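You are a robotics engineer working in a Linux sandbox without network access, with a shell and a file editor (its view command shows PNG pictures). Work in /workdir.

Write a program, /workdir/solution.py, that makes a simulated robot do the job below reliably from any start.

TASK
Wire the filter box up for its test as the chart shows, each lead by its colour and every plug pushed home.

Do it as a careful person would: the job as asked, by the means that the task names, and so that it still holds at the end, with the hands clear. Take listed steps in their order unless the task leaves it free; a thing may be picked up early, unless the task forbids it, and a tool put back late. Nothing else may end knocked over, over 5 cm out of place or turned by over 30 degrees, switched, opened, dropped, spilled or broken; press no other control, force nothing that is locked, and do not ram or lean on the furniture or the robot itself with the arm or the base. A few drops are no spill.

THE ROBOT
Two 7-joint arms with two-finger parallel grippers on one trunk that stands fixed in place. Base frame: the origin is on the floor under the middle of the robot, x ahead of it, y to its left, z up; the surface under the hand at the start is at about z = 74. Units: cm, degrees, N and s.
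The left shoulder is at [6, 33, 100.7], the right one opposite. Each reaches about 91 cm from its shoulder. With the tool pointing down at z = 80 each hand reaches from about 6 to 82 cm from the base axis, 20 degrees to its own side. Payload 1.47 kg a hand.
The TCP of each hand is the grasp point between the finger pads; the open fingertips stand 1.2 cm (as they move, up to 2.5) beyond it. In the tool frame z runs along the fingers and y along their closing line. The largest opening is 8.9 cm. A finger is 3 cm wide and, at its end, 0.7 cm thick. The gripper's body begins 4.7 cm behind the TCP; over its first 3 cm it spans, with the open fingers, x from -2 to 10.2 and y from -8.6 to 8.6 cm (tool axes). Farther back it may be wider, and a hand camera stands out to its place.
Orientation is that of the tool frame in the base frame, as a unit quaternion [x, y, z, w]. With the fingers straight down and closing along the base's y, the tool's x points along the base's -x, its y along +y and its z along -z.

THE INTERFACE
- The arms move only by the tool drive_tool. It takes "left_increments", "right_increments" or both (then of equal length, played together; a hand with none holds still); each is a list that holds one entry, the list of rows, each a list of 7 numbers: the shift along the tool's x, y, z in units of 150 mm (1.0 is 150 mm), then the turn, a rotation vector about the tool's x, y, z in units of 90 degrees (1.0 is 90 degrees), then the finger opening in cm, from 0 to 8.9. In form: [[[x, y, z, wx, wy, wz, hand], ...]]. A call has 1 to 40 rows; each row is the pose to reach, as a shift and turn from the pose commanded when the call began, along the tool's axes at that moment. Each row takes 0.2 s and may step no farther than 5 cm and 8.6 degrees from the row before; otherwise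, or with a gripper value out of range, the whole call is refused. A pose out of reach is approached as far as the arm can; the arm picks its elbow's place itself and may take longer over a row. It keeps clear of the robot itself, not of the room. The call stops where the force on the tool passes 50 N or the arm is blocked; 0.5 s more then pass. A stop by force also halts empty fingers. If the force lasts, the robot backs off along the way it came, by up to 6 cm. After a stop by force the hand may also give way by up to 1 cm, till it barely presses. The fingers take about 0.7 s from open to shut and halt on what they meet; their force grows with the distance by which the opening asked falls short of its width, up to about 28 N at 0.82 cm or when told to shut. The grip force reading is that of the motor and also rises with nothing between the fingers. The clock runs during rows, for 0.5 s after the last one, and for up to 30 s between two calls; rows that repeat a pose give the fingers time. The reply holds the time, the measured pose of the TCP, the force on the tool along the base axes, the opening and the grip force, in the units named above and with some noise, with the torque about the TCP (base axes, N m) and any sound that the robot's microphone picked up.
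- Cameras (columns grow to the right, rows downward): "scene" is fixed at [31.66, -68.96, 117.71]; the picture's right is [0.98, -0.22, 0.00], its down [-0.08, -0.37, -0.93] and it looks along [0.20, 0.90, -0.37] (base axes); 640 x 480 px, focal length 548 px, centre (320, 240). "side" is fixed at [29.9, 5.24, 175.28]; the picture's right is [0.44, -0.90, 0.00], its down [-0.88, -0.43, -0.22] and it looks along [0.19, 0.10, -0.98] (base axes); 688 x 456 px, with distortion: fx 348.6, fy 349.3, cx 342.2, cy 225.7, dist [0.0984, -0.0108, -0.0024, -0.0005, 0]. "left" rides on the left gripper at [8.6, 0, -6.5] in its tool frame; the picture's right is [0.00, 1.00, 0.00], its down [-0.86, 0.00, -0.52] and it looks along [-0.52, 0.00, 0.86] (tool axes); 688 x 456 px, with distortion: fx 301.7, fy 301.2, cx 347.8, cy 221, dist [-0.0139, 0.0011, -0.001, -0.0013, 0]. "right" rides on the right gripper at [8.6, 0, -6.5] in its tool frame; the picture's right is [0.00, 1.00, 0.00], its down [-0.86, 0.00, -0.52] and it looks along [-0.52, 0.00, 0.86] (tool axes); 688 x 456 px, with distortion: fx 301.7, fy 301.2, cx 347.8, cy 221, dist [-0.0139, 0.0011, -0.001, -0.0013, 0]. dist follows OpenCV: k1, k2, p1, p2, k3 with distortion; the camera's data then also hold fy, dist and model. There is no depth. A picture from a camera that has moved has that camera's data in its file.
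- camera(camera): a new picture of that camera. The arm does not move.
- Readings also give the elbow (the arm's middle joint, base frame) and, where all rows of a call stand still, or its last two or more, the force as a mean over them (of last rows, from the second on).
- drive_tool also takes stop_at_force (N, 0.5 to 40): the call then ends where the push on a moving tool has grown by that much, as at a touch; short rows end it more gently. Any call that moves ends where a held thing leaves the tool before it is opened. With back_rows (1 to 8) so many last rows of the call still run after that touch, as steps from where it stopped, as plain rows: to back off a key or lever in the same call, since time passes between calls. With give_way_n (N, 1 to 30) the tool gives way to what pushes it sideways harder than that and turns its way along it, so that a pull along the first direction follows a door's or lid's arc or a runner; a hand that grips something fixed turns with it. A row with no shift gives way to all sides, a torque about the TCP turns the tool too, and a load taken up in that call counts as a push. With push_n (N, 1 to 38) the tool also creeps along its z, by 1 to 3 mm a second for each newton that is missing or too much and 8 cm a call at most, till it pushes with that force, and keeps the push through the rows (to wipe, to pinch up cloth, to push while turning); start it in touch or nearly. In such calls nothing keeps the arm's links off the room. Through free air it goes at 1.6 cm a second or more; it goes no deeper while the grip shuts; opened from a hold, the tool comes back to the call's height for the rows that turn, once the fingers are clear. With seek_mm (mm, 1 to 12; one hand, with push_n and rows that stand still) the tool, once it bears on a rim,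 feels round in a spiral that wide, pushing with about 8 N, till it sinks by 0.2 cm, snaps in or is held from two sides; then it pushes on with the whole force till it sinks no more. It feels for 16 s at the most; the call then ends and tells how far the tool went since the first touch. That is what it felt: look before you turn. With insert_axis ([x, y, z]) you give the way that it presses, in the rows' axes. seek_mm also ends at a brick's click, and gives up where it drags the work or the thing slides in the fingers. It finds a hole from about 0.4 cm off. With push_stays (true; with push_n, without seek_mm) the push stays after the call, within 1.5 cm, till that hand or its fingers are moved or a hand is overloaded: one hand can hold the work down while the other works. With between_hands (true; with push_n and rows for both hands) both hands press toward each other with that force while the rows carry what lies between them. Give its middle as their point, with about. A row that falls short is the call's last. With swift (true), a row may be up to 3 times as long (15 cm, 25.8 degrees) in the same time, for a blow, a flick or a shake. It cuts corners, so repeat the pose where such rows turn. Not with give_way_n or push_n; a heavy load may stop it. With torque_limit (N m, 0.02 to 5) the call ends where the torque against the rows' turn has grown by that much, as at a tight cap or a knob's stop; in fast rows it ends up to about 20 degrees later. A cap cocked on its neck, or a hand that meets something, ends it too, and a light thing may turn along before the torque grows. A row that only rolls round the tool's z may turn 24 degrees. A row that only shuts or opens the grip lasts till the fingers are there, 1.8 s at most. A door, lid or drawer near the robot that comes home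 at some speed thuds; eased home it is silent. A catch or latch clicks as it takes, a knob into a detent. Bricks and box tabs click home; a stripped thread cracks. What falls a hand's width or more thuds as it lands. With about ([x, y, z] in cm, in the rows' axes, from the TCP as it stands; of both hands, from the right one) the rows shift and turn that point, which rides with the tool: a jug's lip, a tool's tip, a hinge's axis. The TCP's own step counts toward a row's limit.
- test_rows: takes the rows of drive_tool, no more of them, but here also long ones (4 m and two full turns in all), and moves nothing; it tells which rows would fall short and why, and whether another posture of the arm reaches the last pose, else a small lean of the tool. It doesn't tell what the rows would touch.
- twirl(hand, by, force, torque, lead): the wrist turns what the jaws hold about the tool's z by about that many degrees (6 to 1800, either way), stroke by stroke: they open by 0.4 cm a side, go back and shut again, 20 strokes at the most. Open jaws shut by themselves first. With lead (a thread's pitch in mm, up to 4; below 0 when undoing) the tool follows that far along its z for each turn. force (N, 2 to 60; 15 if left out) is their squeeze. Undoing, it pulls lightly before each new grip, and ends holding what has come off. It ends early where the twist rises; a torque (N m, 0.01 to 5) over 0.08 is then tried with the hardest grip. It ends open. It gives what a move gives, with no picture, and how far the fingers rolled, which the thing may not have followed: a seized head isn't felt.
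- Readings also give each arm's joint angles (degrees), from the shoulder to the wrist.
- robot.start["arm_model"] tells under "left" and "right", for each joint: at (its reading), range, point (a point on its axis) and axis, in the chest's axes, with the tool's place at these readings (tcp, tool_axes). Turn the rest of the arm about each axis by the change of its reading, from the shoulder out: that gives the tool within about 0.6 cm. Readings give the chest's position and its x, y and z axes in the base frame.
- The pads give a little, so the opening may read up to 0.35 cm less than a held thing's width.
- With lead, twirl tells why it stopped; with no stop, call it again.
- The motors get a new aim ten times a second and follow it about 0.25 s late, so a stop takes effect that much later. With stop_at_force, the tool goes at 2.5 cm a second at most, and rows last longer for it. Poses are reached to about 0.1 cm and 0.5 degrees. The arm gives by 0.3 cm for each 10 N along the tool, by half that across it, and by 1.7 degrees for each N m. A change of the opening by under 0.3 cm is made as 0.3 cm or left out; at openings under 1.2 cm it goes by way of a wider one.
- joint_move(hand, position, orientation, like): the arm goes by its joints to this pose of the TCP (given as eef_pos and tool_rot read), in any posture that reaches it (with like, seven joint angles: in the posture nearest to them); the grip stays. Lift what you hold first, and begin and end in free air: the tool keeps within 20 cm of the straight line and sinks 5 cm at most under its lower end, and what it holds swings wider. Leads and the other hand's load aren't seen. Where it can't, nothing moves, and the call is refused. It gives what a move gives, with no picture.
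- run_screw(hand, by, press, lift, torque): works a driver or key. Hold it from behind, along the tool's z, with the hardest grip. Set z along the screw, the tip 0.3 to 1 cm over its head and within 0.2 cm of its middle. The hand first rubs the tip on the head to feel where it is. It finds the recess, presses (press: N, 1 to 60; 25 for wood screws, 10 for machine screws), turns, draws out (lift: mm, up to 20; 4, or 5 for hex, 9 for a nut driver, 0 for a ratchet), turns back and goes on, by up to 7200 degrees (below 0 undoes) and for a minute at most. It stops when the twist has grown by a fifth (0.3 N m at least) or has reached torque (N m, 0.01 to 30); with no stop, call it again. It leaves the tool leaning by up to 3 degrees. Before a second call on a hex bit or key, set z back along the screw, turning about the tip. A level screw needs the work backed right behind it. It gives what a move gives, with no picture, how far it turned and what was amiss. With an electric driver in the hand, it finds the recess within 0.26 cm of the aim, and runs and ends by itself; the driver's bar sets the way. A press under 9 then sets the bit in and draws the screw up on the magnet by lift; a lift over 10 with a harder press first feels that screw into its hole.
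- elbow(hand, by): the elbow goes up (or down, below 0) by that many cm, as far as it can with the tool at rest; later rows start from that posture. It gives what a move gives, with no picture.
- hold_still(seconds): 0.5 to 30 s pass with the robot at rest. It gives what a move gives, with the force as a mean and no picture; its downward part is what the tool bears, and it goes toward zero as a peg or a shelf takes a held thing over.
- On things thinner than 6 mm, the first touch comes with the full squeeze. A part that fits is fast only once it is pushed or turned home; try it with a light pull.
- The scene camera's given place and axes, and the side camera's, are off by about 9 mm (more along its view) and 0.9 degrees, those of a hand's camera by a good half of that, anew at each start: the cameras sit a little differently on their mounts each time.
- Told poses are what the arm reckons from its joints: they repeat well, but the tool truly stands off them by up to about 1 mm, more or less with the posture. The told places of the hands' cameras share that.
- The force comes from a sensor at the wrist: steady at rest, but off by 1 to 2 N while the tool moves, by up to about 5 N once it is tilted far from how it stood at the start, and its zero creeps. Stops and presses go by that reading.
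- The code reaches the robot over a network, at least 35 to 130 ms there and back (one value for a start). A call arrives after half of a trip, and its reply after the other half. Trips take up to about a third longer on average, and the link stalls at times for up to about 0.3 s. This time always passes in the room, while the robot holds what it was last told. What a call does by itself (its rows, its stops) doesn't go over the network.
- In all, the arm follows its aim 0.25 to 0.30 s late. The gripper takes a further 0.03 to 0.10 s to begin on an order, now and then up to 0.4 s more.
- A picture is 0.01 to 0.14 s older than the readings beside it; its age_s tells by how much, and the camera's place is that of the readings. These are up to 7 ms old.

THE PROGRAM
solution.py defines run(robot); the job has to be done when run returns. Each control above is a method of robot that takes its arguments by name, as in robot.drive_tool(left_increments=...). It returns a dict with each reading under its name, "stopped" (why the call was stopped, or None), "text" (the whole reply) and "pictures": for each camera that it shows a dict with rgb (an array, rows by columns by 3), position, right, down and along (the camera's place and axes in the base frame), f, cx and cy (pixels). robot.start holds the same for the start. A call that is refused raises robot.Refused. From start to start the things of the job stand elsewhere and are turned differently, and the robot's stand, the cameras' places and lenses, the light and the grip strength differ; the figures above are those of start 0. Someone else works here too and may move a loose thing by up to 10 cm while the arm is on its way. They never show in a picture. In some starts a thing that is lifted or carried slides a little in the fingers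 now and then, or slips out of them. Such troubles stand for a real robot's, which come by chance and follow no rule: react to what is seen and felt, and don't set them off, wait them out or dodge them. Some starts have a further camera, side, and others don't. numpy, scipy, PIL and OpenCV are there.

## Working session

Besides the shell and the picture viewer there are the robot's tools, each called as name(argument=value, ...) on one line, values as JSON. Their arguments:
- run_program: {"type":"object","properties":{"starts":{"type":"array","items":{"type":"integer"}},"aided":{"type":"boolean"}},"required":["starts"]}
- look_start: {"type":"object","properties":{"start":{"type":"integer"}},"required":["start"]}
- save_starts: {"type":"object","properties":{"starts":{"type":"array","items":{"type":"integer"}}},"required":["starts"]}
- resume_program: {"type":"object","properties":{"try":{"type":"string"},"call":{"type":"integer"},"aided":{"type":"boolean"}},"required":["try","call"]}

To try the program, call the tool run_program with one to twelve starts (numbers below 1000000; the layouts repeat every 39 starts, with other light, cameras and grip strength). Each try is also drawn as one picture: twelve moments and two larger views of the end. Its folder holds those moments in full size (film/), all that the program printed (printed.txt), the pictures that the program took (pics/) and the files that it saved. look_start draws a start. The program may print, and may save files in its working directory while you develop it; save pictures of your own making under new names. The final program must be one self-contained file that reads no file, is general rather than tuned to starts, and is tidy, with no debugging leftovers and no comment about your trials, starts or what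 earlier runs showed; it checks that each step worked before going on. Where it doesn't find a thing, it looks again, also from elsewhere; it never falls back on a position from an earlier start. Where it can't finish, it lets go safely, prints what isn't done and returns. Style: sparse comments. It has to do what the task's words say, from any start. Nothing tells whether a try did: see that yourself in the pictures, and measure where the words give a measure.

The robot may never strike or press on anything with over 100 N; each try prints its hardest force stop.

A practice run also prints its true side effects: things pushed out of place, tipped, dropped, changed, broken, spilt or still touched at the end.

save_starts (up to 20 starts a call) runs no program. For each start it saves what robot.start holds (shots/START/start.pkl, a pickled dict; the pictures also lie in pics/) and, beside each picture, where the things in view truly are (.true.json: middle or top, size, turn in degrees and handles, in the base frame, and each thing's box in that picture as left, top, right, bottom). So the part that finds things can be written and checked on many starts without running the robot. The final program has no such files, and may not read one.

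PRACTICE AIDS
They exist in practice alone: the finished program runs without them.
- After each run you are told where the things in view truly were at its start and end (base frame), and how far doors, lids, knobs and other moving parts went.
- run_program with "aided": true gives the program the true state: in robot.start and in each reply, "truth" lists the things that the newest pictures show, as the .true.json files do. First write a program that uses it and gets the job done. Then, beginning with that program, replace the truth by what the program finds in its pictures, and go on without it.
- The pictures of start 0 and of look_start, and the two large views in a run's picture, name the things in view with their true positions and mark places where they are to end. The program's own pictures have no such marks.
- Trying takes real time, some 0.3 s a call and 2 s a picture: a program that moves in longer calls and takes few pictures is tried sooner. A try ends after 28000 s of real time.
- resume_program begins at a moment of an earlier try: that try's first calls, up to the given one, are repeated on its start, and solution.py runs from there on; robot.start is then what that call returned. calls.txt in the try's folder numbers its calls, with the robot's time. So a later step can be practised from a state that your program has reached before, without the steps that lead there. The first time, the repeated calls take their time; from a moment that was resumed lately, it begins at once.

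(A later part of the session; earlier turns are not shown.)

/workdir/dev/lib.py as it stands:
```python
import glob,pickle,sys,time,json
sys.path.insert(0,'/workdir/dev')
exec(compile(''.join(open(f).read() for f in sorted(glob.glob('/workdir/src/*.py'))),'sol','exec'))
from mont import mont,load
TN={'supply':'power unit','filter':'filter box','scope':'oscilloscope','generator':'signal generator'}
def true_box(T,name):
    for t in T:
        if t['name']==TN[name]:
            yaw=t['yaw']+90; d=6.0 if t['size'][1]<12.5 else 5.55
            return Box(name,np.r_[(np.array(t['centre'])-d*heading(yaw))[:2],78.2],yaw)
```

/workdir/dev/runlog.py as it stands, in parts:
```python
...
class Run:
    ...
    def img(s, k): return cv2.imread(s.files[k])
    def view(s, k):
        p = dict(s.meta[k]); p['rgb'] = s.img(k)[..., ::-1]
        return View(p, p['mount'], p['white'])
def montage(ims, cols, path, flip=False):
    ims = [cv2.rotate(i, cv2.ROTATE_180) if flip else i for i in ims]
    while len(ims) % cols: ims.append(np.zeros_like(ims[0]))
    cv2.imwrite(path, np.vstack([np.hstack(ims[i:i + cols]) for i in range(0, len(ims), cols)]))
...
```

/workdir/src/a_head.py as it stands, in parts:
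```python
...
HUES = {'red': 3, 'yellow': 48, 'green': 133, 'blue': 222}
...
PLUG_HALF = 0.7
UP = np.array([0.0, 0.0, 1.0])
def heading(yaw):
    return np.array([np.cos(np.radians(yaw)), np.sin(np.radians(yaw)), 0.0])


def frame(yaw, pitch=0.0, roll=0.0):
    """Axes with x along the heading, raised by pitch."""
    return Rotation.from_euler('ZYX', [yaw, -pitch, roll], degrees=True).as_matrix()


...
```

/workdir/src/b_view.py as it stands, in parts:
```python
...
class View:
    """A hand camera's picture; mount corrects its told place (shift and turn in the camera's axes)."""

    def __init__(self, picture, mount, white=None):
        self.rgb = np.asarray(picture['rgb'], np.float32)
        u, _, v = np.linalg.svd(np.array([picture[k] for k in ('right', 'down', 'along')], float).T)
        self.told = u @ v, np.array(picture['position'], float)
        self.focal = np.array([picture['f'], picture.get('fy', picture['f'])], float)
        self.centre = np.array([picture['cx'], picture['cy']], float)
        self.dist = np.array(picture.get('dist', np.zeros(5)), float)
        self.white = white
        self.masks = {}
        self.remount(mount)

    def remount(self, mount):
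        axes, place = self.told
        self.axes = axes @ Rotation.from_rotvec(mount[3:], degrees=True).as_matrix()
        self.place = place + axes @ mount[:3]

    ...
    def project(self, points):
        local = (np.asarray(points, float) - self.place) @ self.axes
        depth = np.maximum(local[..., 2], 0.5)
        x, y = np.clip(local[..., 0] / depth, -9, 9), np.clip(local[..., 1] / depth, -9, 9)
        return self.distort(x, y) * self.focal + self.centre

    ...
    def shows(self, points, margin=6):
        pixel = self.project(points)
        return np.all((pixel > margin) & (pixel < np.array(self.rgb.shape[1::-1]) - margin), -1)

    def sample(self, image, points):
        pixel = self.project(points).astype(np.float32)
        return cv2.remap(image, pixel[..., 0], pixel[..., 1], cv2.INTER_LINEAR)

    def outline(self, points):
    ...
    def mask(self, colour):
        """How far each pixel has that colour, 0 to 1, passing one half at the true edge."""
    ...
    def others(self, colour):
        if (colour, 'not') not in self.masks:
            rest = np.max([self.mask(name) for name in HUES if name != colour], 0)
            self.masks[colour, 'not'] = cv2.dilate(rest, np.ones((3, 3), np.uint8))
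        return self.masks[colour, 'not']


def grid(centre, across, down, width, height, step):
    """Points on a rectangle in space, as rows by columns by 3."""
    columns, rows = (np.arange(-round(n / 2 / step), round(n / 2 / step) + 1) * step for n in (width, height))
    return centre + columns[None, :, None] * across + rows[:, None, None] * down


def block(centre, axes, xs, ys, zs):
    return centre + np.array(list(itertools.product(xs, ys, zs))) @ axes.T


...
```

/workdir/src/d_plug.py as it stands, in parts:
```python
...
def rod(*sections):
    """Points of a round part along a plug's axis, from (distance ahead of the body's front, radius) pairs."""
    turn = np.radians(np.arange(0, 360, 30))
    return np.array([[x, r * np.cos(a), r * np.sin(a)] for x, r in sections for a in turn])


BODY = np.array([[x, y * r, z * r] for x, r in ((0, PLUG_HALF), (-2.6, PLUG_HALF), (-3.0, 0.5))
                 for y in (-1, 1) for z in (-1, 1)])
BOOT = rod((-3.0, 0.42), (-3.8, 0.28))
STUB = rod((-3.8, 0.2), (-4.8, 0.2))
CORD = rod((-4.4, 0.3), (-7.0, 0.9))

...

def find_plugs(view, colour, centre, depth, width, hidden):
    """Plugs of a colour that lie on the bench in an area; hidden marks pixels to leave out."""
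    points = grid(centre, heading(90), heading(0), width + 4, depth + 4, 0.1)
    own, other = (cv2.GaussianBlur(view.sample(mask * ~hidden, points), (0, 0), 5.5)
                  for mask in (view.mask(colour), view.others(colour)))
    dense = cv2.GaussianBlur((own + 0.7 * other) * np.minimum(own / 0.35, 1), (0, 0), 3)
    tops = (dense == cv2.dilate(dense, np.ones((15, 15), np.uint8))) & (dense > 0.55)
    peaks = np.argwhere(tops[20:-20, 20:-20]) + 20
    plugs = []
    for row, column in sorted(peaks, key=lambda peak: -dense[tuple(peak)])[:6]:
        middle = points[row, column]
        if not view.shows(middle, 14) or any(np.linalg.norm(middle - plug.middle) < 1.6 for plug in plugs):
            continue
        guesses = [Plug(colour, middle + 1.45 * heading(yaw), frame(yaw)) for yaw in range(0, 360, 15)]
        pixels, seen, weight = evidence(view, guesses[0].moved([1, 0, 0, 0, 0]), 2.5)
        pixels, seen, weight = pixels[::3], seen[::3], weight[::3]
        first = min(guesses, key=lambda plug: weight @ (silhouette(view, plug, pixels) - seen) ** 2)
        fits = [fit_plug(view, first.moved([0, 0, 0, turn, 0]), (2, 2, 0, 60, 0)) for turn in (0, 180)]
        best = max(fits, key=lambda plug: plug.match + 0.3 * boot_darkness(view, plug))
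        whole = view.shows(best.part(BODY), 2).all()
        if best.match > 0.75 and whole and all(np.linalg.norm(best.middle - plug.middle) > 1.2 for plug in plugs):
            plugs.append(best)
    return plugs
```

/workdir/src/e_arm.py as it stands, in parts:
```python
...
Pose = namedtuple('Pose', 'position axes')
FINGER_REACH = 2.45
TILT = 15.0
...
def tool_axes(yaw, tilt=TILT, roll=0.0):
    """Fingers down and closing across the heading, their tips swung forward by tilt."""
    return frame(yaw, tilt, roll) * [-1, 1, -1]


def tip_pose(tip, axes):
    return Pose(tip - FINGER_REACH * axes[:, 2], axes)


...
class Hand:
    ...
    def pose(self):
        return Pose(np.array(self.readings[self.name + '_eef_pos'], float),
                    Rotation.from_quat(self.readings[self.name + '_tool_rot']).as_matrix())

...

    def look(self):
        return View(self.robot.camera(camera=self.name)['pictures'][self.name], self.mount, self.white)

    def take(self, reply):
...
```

View /workdir/tmp/m.png

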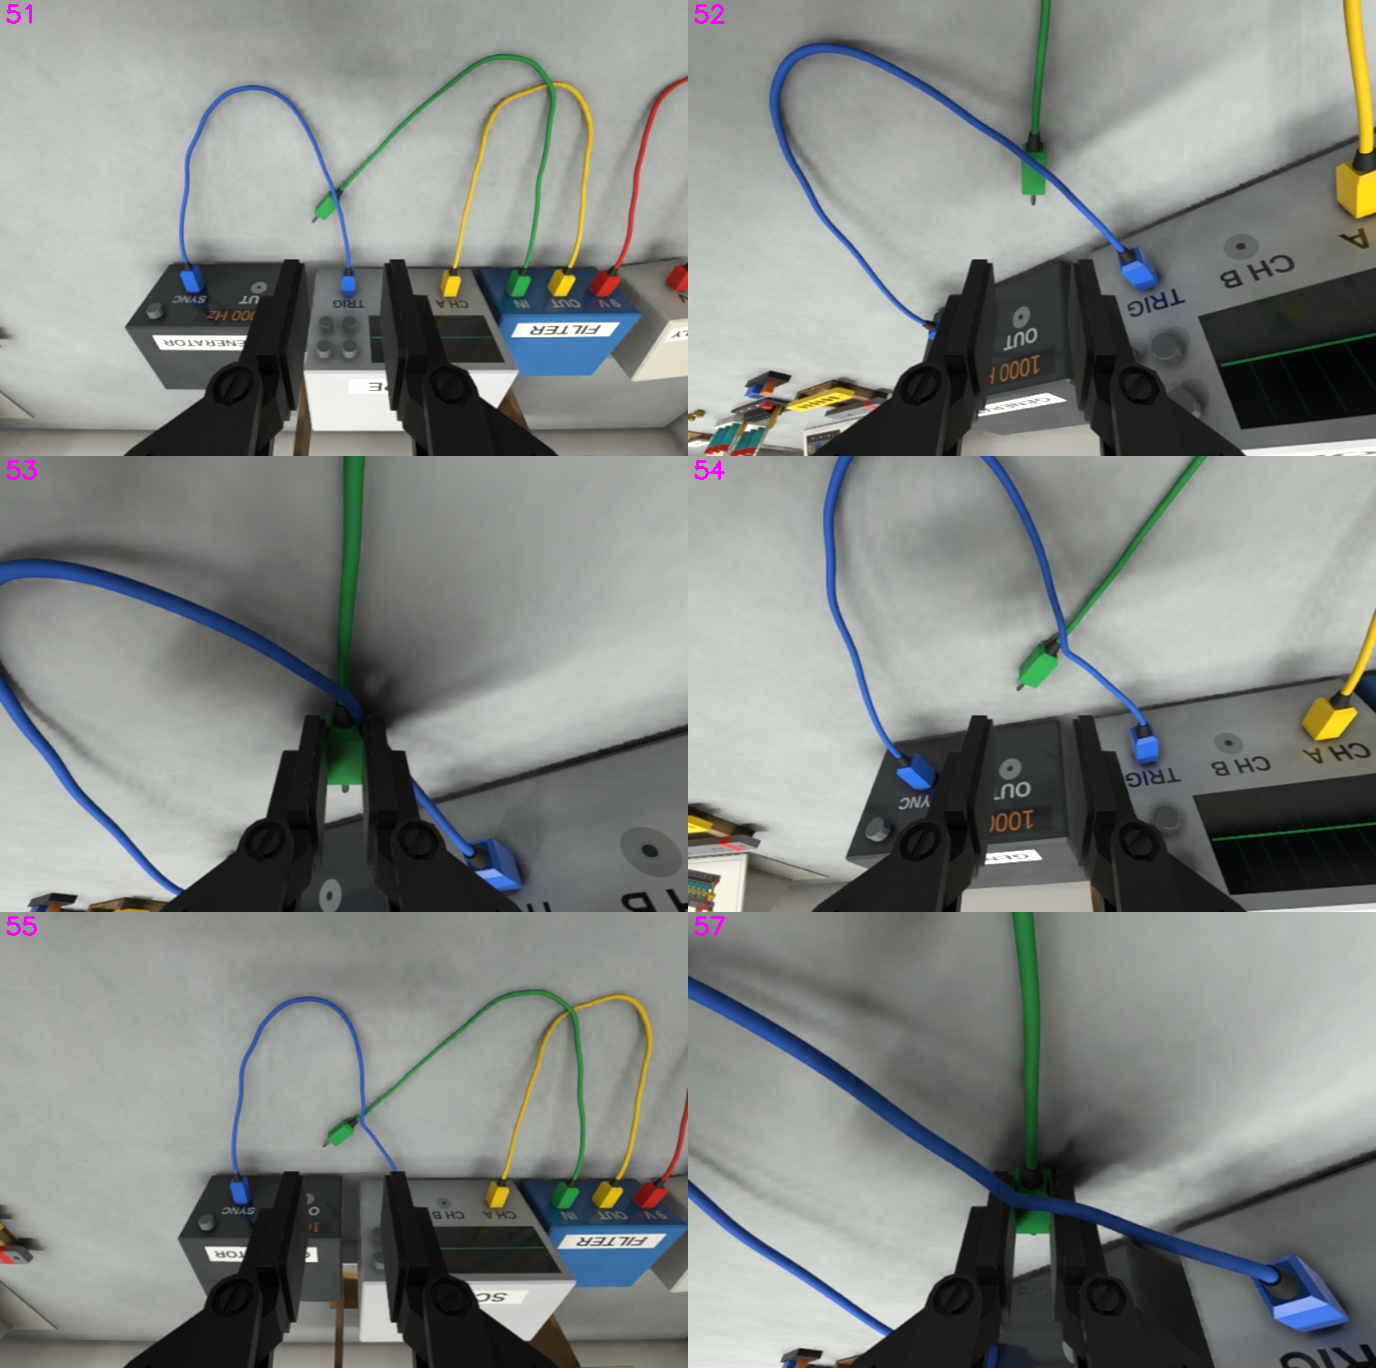

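```bash
cd /workdir && git init -q 2>/dev/null; cp -r src tmp/src_v1; rm -rf .git; mv src/f_job.py src/g_job.py
cat > src/f_grip.py <<'EOF'
# ---------------------------------------------------------------- choosing a grip

# behind: from the plug's face back to the fingertips' middle. A firm grip is one to plug in with.
Grip = namedtuple('Grip', 'cost pose yaw opening behind firm')
GRIP_BEHIND_FACE = 1.9
OPEN = 2.8
RAISED = 1.55


def patch(length, width):
    return grid(np.zeros(3), heading(0), heading(90), length, width, 0.35).reshape(-1, 3)


def closeness(distance, margin):
    return np.clip(1 - distance / margin, 0, 1) ** 2


class Surroundings:
    """What lies round a loose plug, as maps of the distance to it, seen down the slant of the fingers."""
    SIZE, STEP = 26.0, 0.125

    def __init__(self, plug, others, views, bench, hanging):
        self.plug, self.bench = plug, bench
        self.centre, self.axes = np.r_[plug.middle[:2], bench], frame(plug.yaw)
        self.slant = UP - np.tan(np.radians(TILT)) * self.axes[:, 0]
        floor = grid(self.centre, self.axes[:, 1], self.axes[:, 0], self.SIZE, self.SIZE, self.STEP)
        maps = {name: np.zeros(floor.shape[:2], np.uint8) for name in ('own', 'plugs', 'cord', 'leads', 'raised')}
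        for name, thing in [('own', plug)] + [('plugs', other) for other in others]:
            for part in (BODY, BOOT, STUB, PIN):
                points = thing.part(part)
                points = points - (points[:, 2:] - bench) * UP - (thing.middle[2] - bench - PLUG_HALF) * (self.slant - UP)
                cv2.fillConvexPoly(maps[name], cv2.convexHull(np.round(8 * self.cells(points)).astype(np.int32)), 1, shift=3)
        leads = [view.leads(plug) for view in views]
        for height in np.arange(0.25, 6.0, 0.27) if views else ():
            points = floor + height * self.slant
            hull = np.min([view.sample(image, points, 2) for view, image in zip(views, leads)], 0)
            for colour, layer in zip(HUES, np.moveaxis((hull > 0.4) & (hull < 1.1), -1, 0)):
                own = colour == plug.colour
                if height < 2.0 or colour in hanging:
                    maps['cord' if own else 'leads'] |= layer & (height < 1.0 or not own)
                    maps['raised'] |= layer & (height > RAISED + 0.6 * own)
        self.maps = {name: self.STEP * cv2.distanceTransform(1 - image, cv2.DIST_L2, 5).clip(0, 1e3)
                     for name, image in maps.items()}

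    def cells(self, points):
        return ((points - self.centre) @ self.axes)[..., 1::-1] / self.STEP + round(self.SIZE / 2 / self.STEP)

    def gap(self, name, points):
        """The least distance from each row of points to a kind of thing."""
        cells = self.cells(points).astype(np.float32)
        return cv2.remap(self.maps[name], cells[..., 0], cells[..., 1], cv2.INTER_LINEAR,
                         borderMode=cv2.BORDER_REPLICATE).min(1)

    @staticmethod
    def fingertips(tips, yaw, opening):
        side = (opening / 2 + 0.35) * heading(90)
        return tips[:, None] + np.r_[patch(2.8, 0.7) + side, patch(2.8, 0.7) - side] @ frame(yaw).T

    def grips(self, missed):
        """Ways to take the plug, best first; missed are the grips that have failed."""
        behinds, asides = (a.ravel() for a in np.meshgrid(
            [-0.5, 0.0, 0.5, 1.0, 1.4, GRIP_BEHIND_FACE, 2.3, 2.7, 3.3, 3.8, 4.8, 5.5, 6.3], [-0.8, -0.4, -0.2, 0, 0.2, 0.4, 0.8]))
        thin = behinds > 4.2
        grips = []
        for turn, opening in itertools.product((0, -12, 12, -25, 25, -40, 40), (1.5, 2.0, 2.4, OPEN, 3.5, 4.5)):
            yaw = self.plug.yaw + turn
            tips = self.centre + (1.5 - behinds[:, None]) * self.axes[:, 0] + asides[:, None] * heading(yaw + 90)
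            fingers = self.fingertips(tips, yaw, opening)
            jaws = tips[:, None] + patch(2.8, opening) @ frame(yaw).T
            own, plugs, raised = (self.gap(name, fingers) for name in ('own', 'plugs', 'raised'))
            under = closeness(np.minimum(self.gap('leads', fingers), self.gap('cord', fingers)), 0.3)
            pinched, trapped, beside = (self.gap(name, jaws) < 0.1 for name in ('plugs', 'raised', 'leads'))
            covered = self.gap('raised', (self.centre + patch(3.5, 1.4) @ self.axes.T + 1.5 * self.axes[:, 0])[None]) < 0.1
            firm = (behinds > 1.7) & (behinds < 2.8) & ~(pinched | trapped | covered) & (raised > 0.1)
            costs = (4 * closeness(own, 0.55) + 4 * closeness(plugs, 0.55) + 4 * (plugs < 0.03) + 3 * closeness(raised, 0.45)
                     + 2.5 * pinched + 1.2 * trapped + under * np.where(thin, 2, 0.3) + beside * np.where(thin, 2, 0.1)
                     + 1.0 * ~firm + 0.4 * thin + 0.15 * np.abs(behinds - GRIP_BEHIND_FACE) + 0.3 * np.abs(asides)
                     + abs(turn) / 60 + 0.1 * abs(opening - OPEN))
            for old in missed:
                before = self.fingertips((old.pose.position + FINGER_REACH * old.pose.axes[:, 2])[None], old.yaw, old.opening)
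                costs += 2 * np.exp(-np.mean(np.sum((fingers - before)[..., :2] ** 2, -1), 1) / 0.6)
            heights = np.where(thin, 0.52, np.where(beside | (under > 0), 0.87, 0.62))
            for k in np.flatnonzero((own > 0.1) & (np.abs(asides) < opening / 2 - 0.5)):
                grips.append(Grip(costs[k], tip_pose(tips[k] + heights[k] * UP, tool_axes(yaw)), yaw, opening, behinds[k], firm[k]))
        return sorted(grips, key=lambda grip: grip.cost)

    def drags(self, grip, towards):
        """Shifts along the bench that would leave the plug in the open, best first."""
        shifts = np.array([length * heading(way) for length in (3, 4.5, 6, 8) for way in range(0, 360, 20)])
        tip = (grip.pose.position + FINGER_REACH * grip.pose.axes[:, 2]) * [1, 1, 0] + self.bench * UP
        zone = (self.centre + shifts)[:, None] + patch(5.5, 3.5) @ self.axes.T
        costs = 0.03 * np.linalg.norm(shifts, axis=1) + 0.04 * np.linalg.norm((self.centre + shifts - towards)[:, :2], axis=1)
        for name, weight in (('plugs', 2.0), ('raised', 2.5), ('leads', 0.7)):
            costs += weight * closeness(self.gap(name, zone), 2.5)
        for share in np.linspace(0.2, 1, 5):
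            fingers = self.fingertips(tip + share * shifts, grip.yaw, 2 * PLUG_HALF)
            body = (self.centre + share * shifts)[:, None] + patch(3.0, 1.4) @ self.axes.T
            costs += 0.8 * closeness(self.gap('raised', fingers), 0.6)
            costs += 0.6 * closeness(np.minimum(self.gap('plugs', fingers), self.gap('plugs', body)), 0.4)
        return sorted(zip(costs, shifts), key=lambda drag: drag[0])


EOF
python - <<'EOF'
s = open('src/b_view.py').read()
s = s.replace('''        self.masks = {}
        self.remount(mount)
''', '''        self.masks = {}
        self.remount(mount)
        self.blind = self.covered(fingers)
''').replace("def __init__(self, picture, mount, white=None):", "def __init__(self, picture, mount, white=None, fingers=()):")
s = s.replace('''    def sample(self, image, points):
        pixel = self.project(points).astype(np.float32)
        return cv2.remap(image, pixel[..., 0], pixel[..., 1], cv2.INTER_LINEAR)
''', '''    def sees(self, points, margin=6):
        """Whether all the points are in the picture and clear of the fingers."""
        return self.shows(points, margin).all() and not self.sample(self.blind.astype(np.uint8), points[None]).any()

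    def sample(self, image, points, outside=0):
        pixel = self.project(points).astype(np.float32)
        return cv2.remap(image, pixel[..., 0], pixel[..., 1], cv2.INTER_LINEAR, borderValue=(outside,) * 4)
''')
s = s.replace('''        return self.masks[colour, 'not']
''', '''        return self.masks[colour, 'not']

    def leads(self, plug):
        """One layer for each colour, without that plug; 2 where the fingers hide the view."""
        own = self.covered([plug.part((BODY + [1.5, 0, 0]) * [1.12, 1.25, 1.25] - [1.5, 0, 0])])
        layers = [self.mask(colour) * ~(own & (colour == plug.colour)) for colour in HUES]
        return np.where(self.blind[..., None], 2, cv2.dilate(np.dstack(layers), np.ones((3, 3), np.uint8))).astype(np.float32)
''')
open('src/b_view.py','w').write(s)
s = open('src/d_plug.py').read()
s = s.replace("CORD = rod(", "PIN = rod((0.0, 0.2), (1.4, 0.2))\nCORD = rod(")
s = s.replace("def find_plugs(view, colour, centre, depth, width, hidden):", "def find_plugs(view, colour, centre, depth, width, hidden, least):").replace("best.match > 0.75 and whole", "best.match > least and whole")
open('src/d_plug.py','w').write(s)
s = open('src/e_arm.py').read()
s = s.replace('''    def look(self):
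        return View(self.robot.camera(camera=self.name)['pictures'][self.name], self.mount, self.white)
''', '''    def fingers(self):
        inner = self.width / 2 - 0.1
        return [block(*self.pose, (-1.6, 1.6), (side * inner, side * (inner + thick)), heights)
                for side in (-1, 1) for thick, heights in ((1.5, (-1.4, 2.55)), (2.6, (-2.6, -1.2)), (4.0, (-4.5, -2.6)))]

    def look(self):
        return View(self.robot.camera(camera=self.name)['pictures'][self.name], self.mount, self.white, self.fingers())
''')
open('src/e_arm.py','w').write(s)
EOF
cat >> dev/runlog.py <<'EOF'
EOF
python - <<'EOF'
s=open('/workdir/dev/runlog.py').read()
s=s.replace("        return View(p, p['mount'], p['white'])", """        class H: width = p['w']; pose = Pose(*p['pose'])
        return View(p, p['mount'], p['white'], Hand.fingers(H))""")
open('/workdir/dev/runlog.py','w').write(s)
EOF
cd dev && cat > g1.py <<'EOF'
from runlog import *
def show(S, grips, drags=None):
    im = np.full(S.maps['own'].shape + (3,), 255, np.uint8)
    for n, c in (('leads', (200, 200, 120)), ('cord', (120, 220, 120)), ('raised', (0, 0, 255)), ('plugs', (90, 90, 90)), ('own', (0, 140, 0))):
        im[S.maps[n] < 0.01] = c
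    im = cv2.resize(im, None, fx=2, fy=2, interpolation=0)
    for g in grips[:1]:
        tip = g.pose.position + FINGER_REACH * g.pose.axes[:, 2]
        for c in S.cells(S.fingertips(tip[None], g.yaw, g.opening)[0]): cv2.circle(im, tuple(int(2 * v + 1) for v in c), 1, (255, 0, 0), -1)
    if drags:
        cv2.arrowedLine(im, tuple(int(2 * v) for v in S.cells(S.centre)), tuple(int(2 * v) for v in S.cells(S.centre + drags[0][1])), (255, 0, 255), 2)
    return im
if __name__ == '__main__':
    ims = []
    for run, k, ko, col, near in (('013_start3', 52, 51, 'green', (43, -22)), ('013_start2', 53, 52, 'green', (48, -4)), ('013_start2', 51, 50, 'blue', (48, -7))):
        r = Run(run); v, vo = r.view(k), r.view(ko)
        c = np.array([*near, 74.7]); none = np.zeros(v.rgb.shape[:2], bool)
        ps = [p for cc in HUES for p in find_plugs(v, cc, c, 8, 8, none, 0.75)]
        p = [q for q in ps if q.colour == col][0]
        for views in ([v], [v, vo]):
            t = time.time(); S = Surroundings(p, [q for q in ps if q is not p], views, 74.0, set(HUES)); G = S.grips([]); D = S.drags(G[0], c)
            print(run, k, round(time.time() - t, 2), [(round(g.cost, 1), round(g.yaw - p.yaw), g.opening, g.behind, g.firm) for g in G[:3]], D[0])
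            ims.append(show(S, G, D))
    b = r.img(52); b[vo.blind] //= 2; b[r.view(52).mask('blue') > 0.4] = (255, 0, 255)
    ims.append(cv2.resize(b, (418, 418)))
    b = r.img(53); b[r.view(53).blind] += 60
    ims.append(cv2.resize(b, (418, 418)))
    montage(ims, 4, '/workdir/tmp/m.png')
EOF
python g1.py
```

```text
013_start3 52 0.17 [(np.float64(3.0), 25, 4.5, np.float64(2.3), np.False_), (np.float64(3.0), 25, 4.5, np.float64(2.3), np.False_), (np.float64(3.0), 25, 4.5, np.float64(2.7), np.False_)] (np.float64(3.3497001449139665), array([4.        , 6.92820323, 0.        ]))
013_start3 52 0.3 [(np.float64(2.1), 0, 2.8, np.float64(6.3), np.False_), (np.float64(2.1), 0, 2.4, np.float64(6.3), np.False_), (np.float64(2.1), 0, 2.0, np.float64(6.3), np.False_)] (np.float64(2.068711198896432), array([1.04188907, 5.90884652, 0.        ]))
013_start2 53 0.17 [(np.float64(5.3), 0, 3.5, np.float64(6.3), np.False_), (np.float64(5.4), 0, 2.8, np.float64(6.3), np.False_), (np.float64(5.4), 0, 3.5, np.float64(6.3), np.False_)] (np.float64(1.4897111349098835), array([1.38918542, 7.87846202, 0.        ]))
013_start2 53 0.28 [(np.float64(5.3), 0, 3.5, np.float64(5.5), np.False_), (np.float64(5.3), 0, 4.5, np.float64(5.5), np.False_), (np.float64(5.3), 0, 2.8, np.float64(6.3), np.False_)] (np.float64(1.3746308472918825), array([-1.38918542,  7.87846202,  0.        ]))
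013_start2 51 0.17 [(np.float64(4.1), -12, 2.4, np.float64(0.5), np.False_), (np.float64(4.1), -12, 2.8, np.float64(0.5), np.False_), (np.float64(4.2), -12, 2.4, np.float64(0.0), np.False_)] (np.float64(1.2198656125977934), array([-3.44719999, -2.89254424,  0.        ]))
013_start2 51 0.3 [(np.float64(3.1), -12, 2.4, np.float64(0.0), np.False_), (np.float64(3.1), -12, 2.8, np.float64(0.0), np.False_), (np.float64(3.1), -12, 2.8, np.float64(-0.5), np.False_)] (np.float64(0.7994451426680984), array([-4.22861679, -1.53909064,  0.        ]))
```

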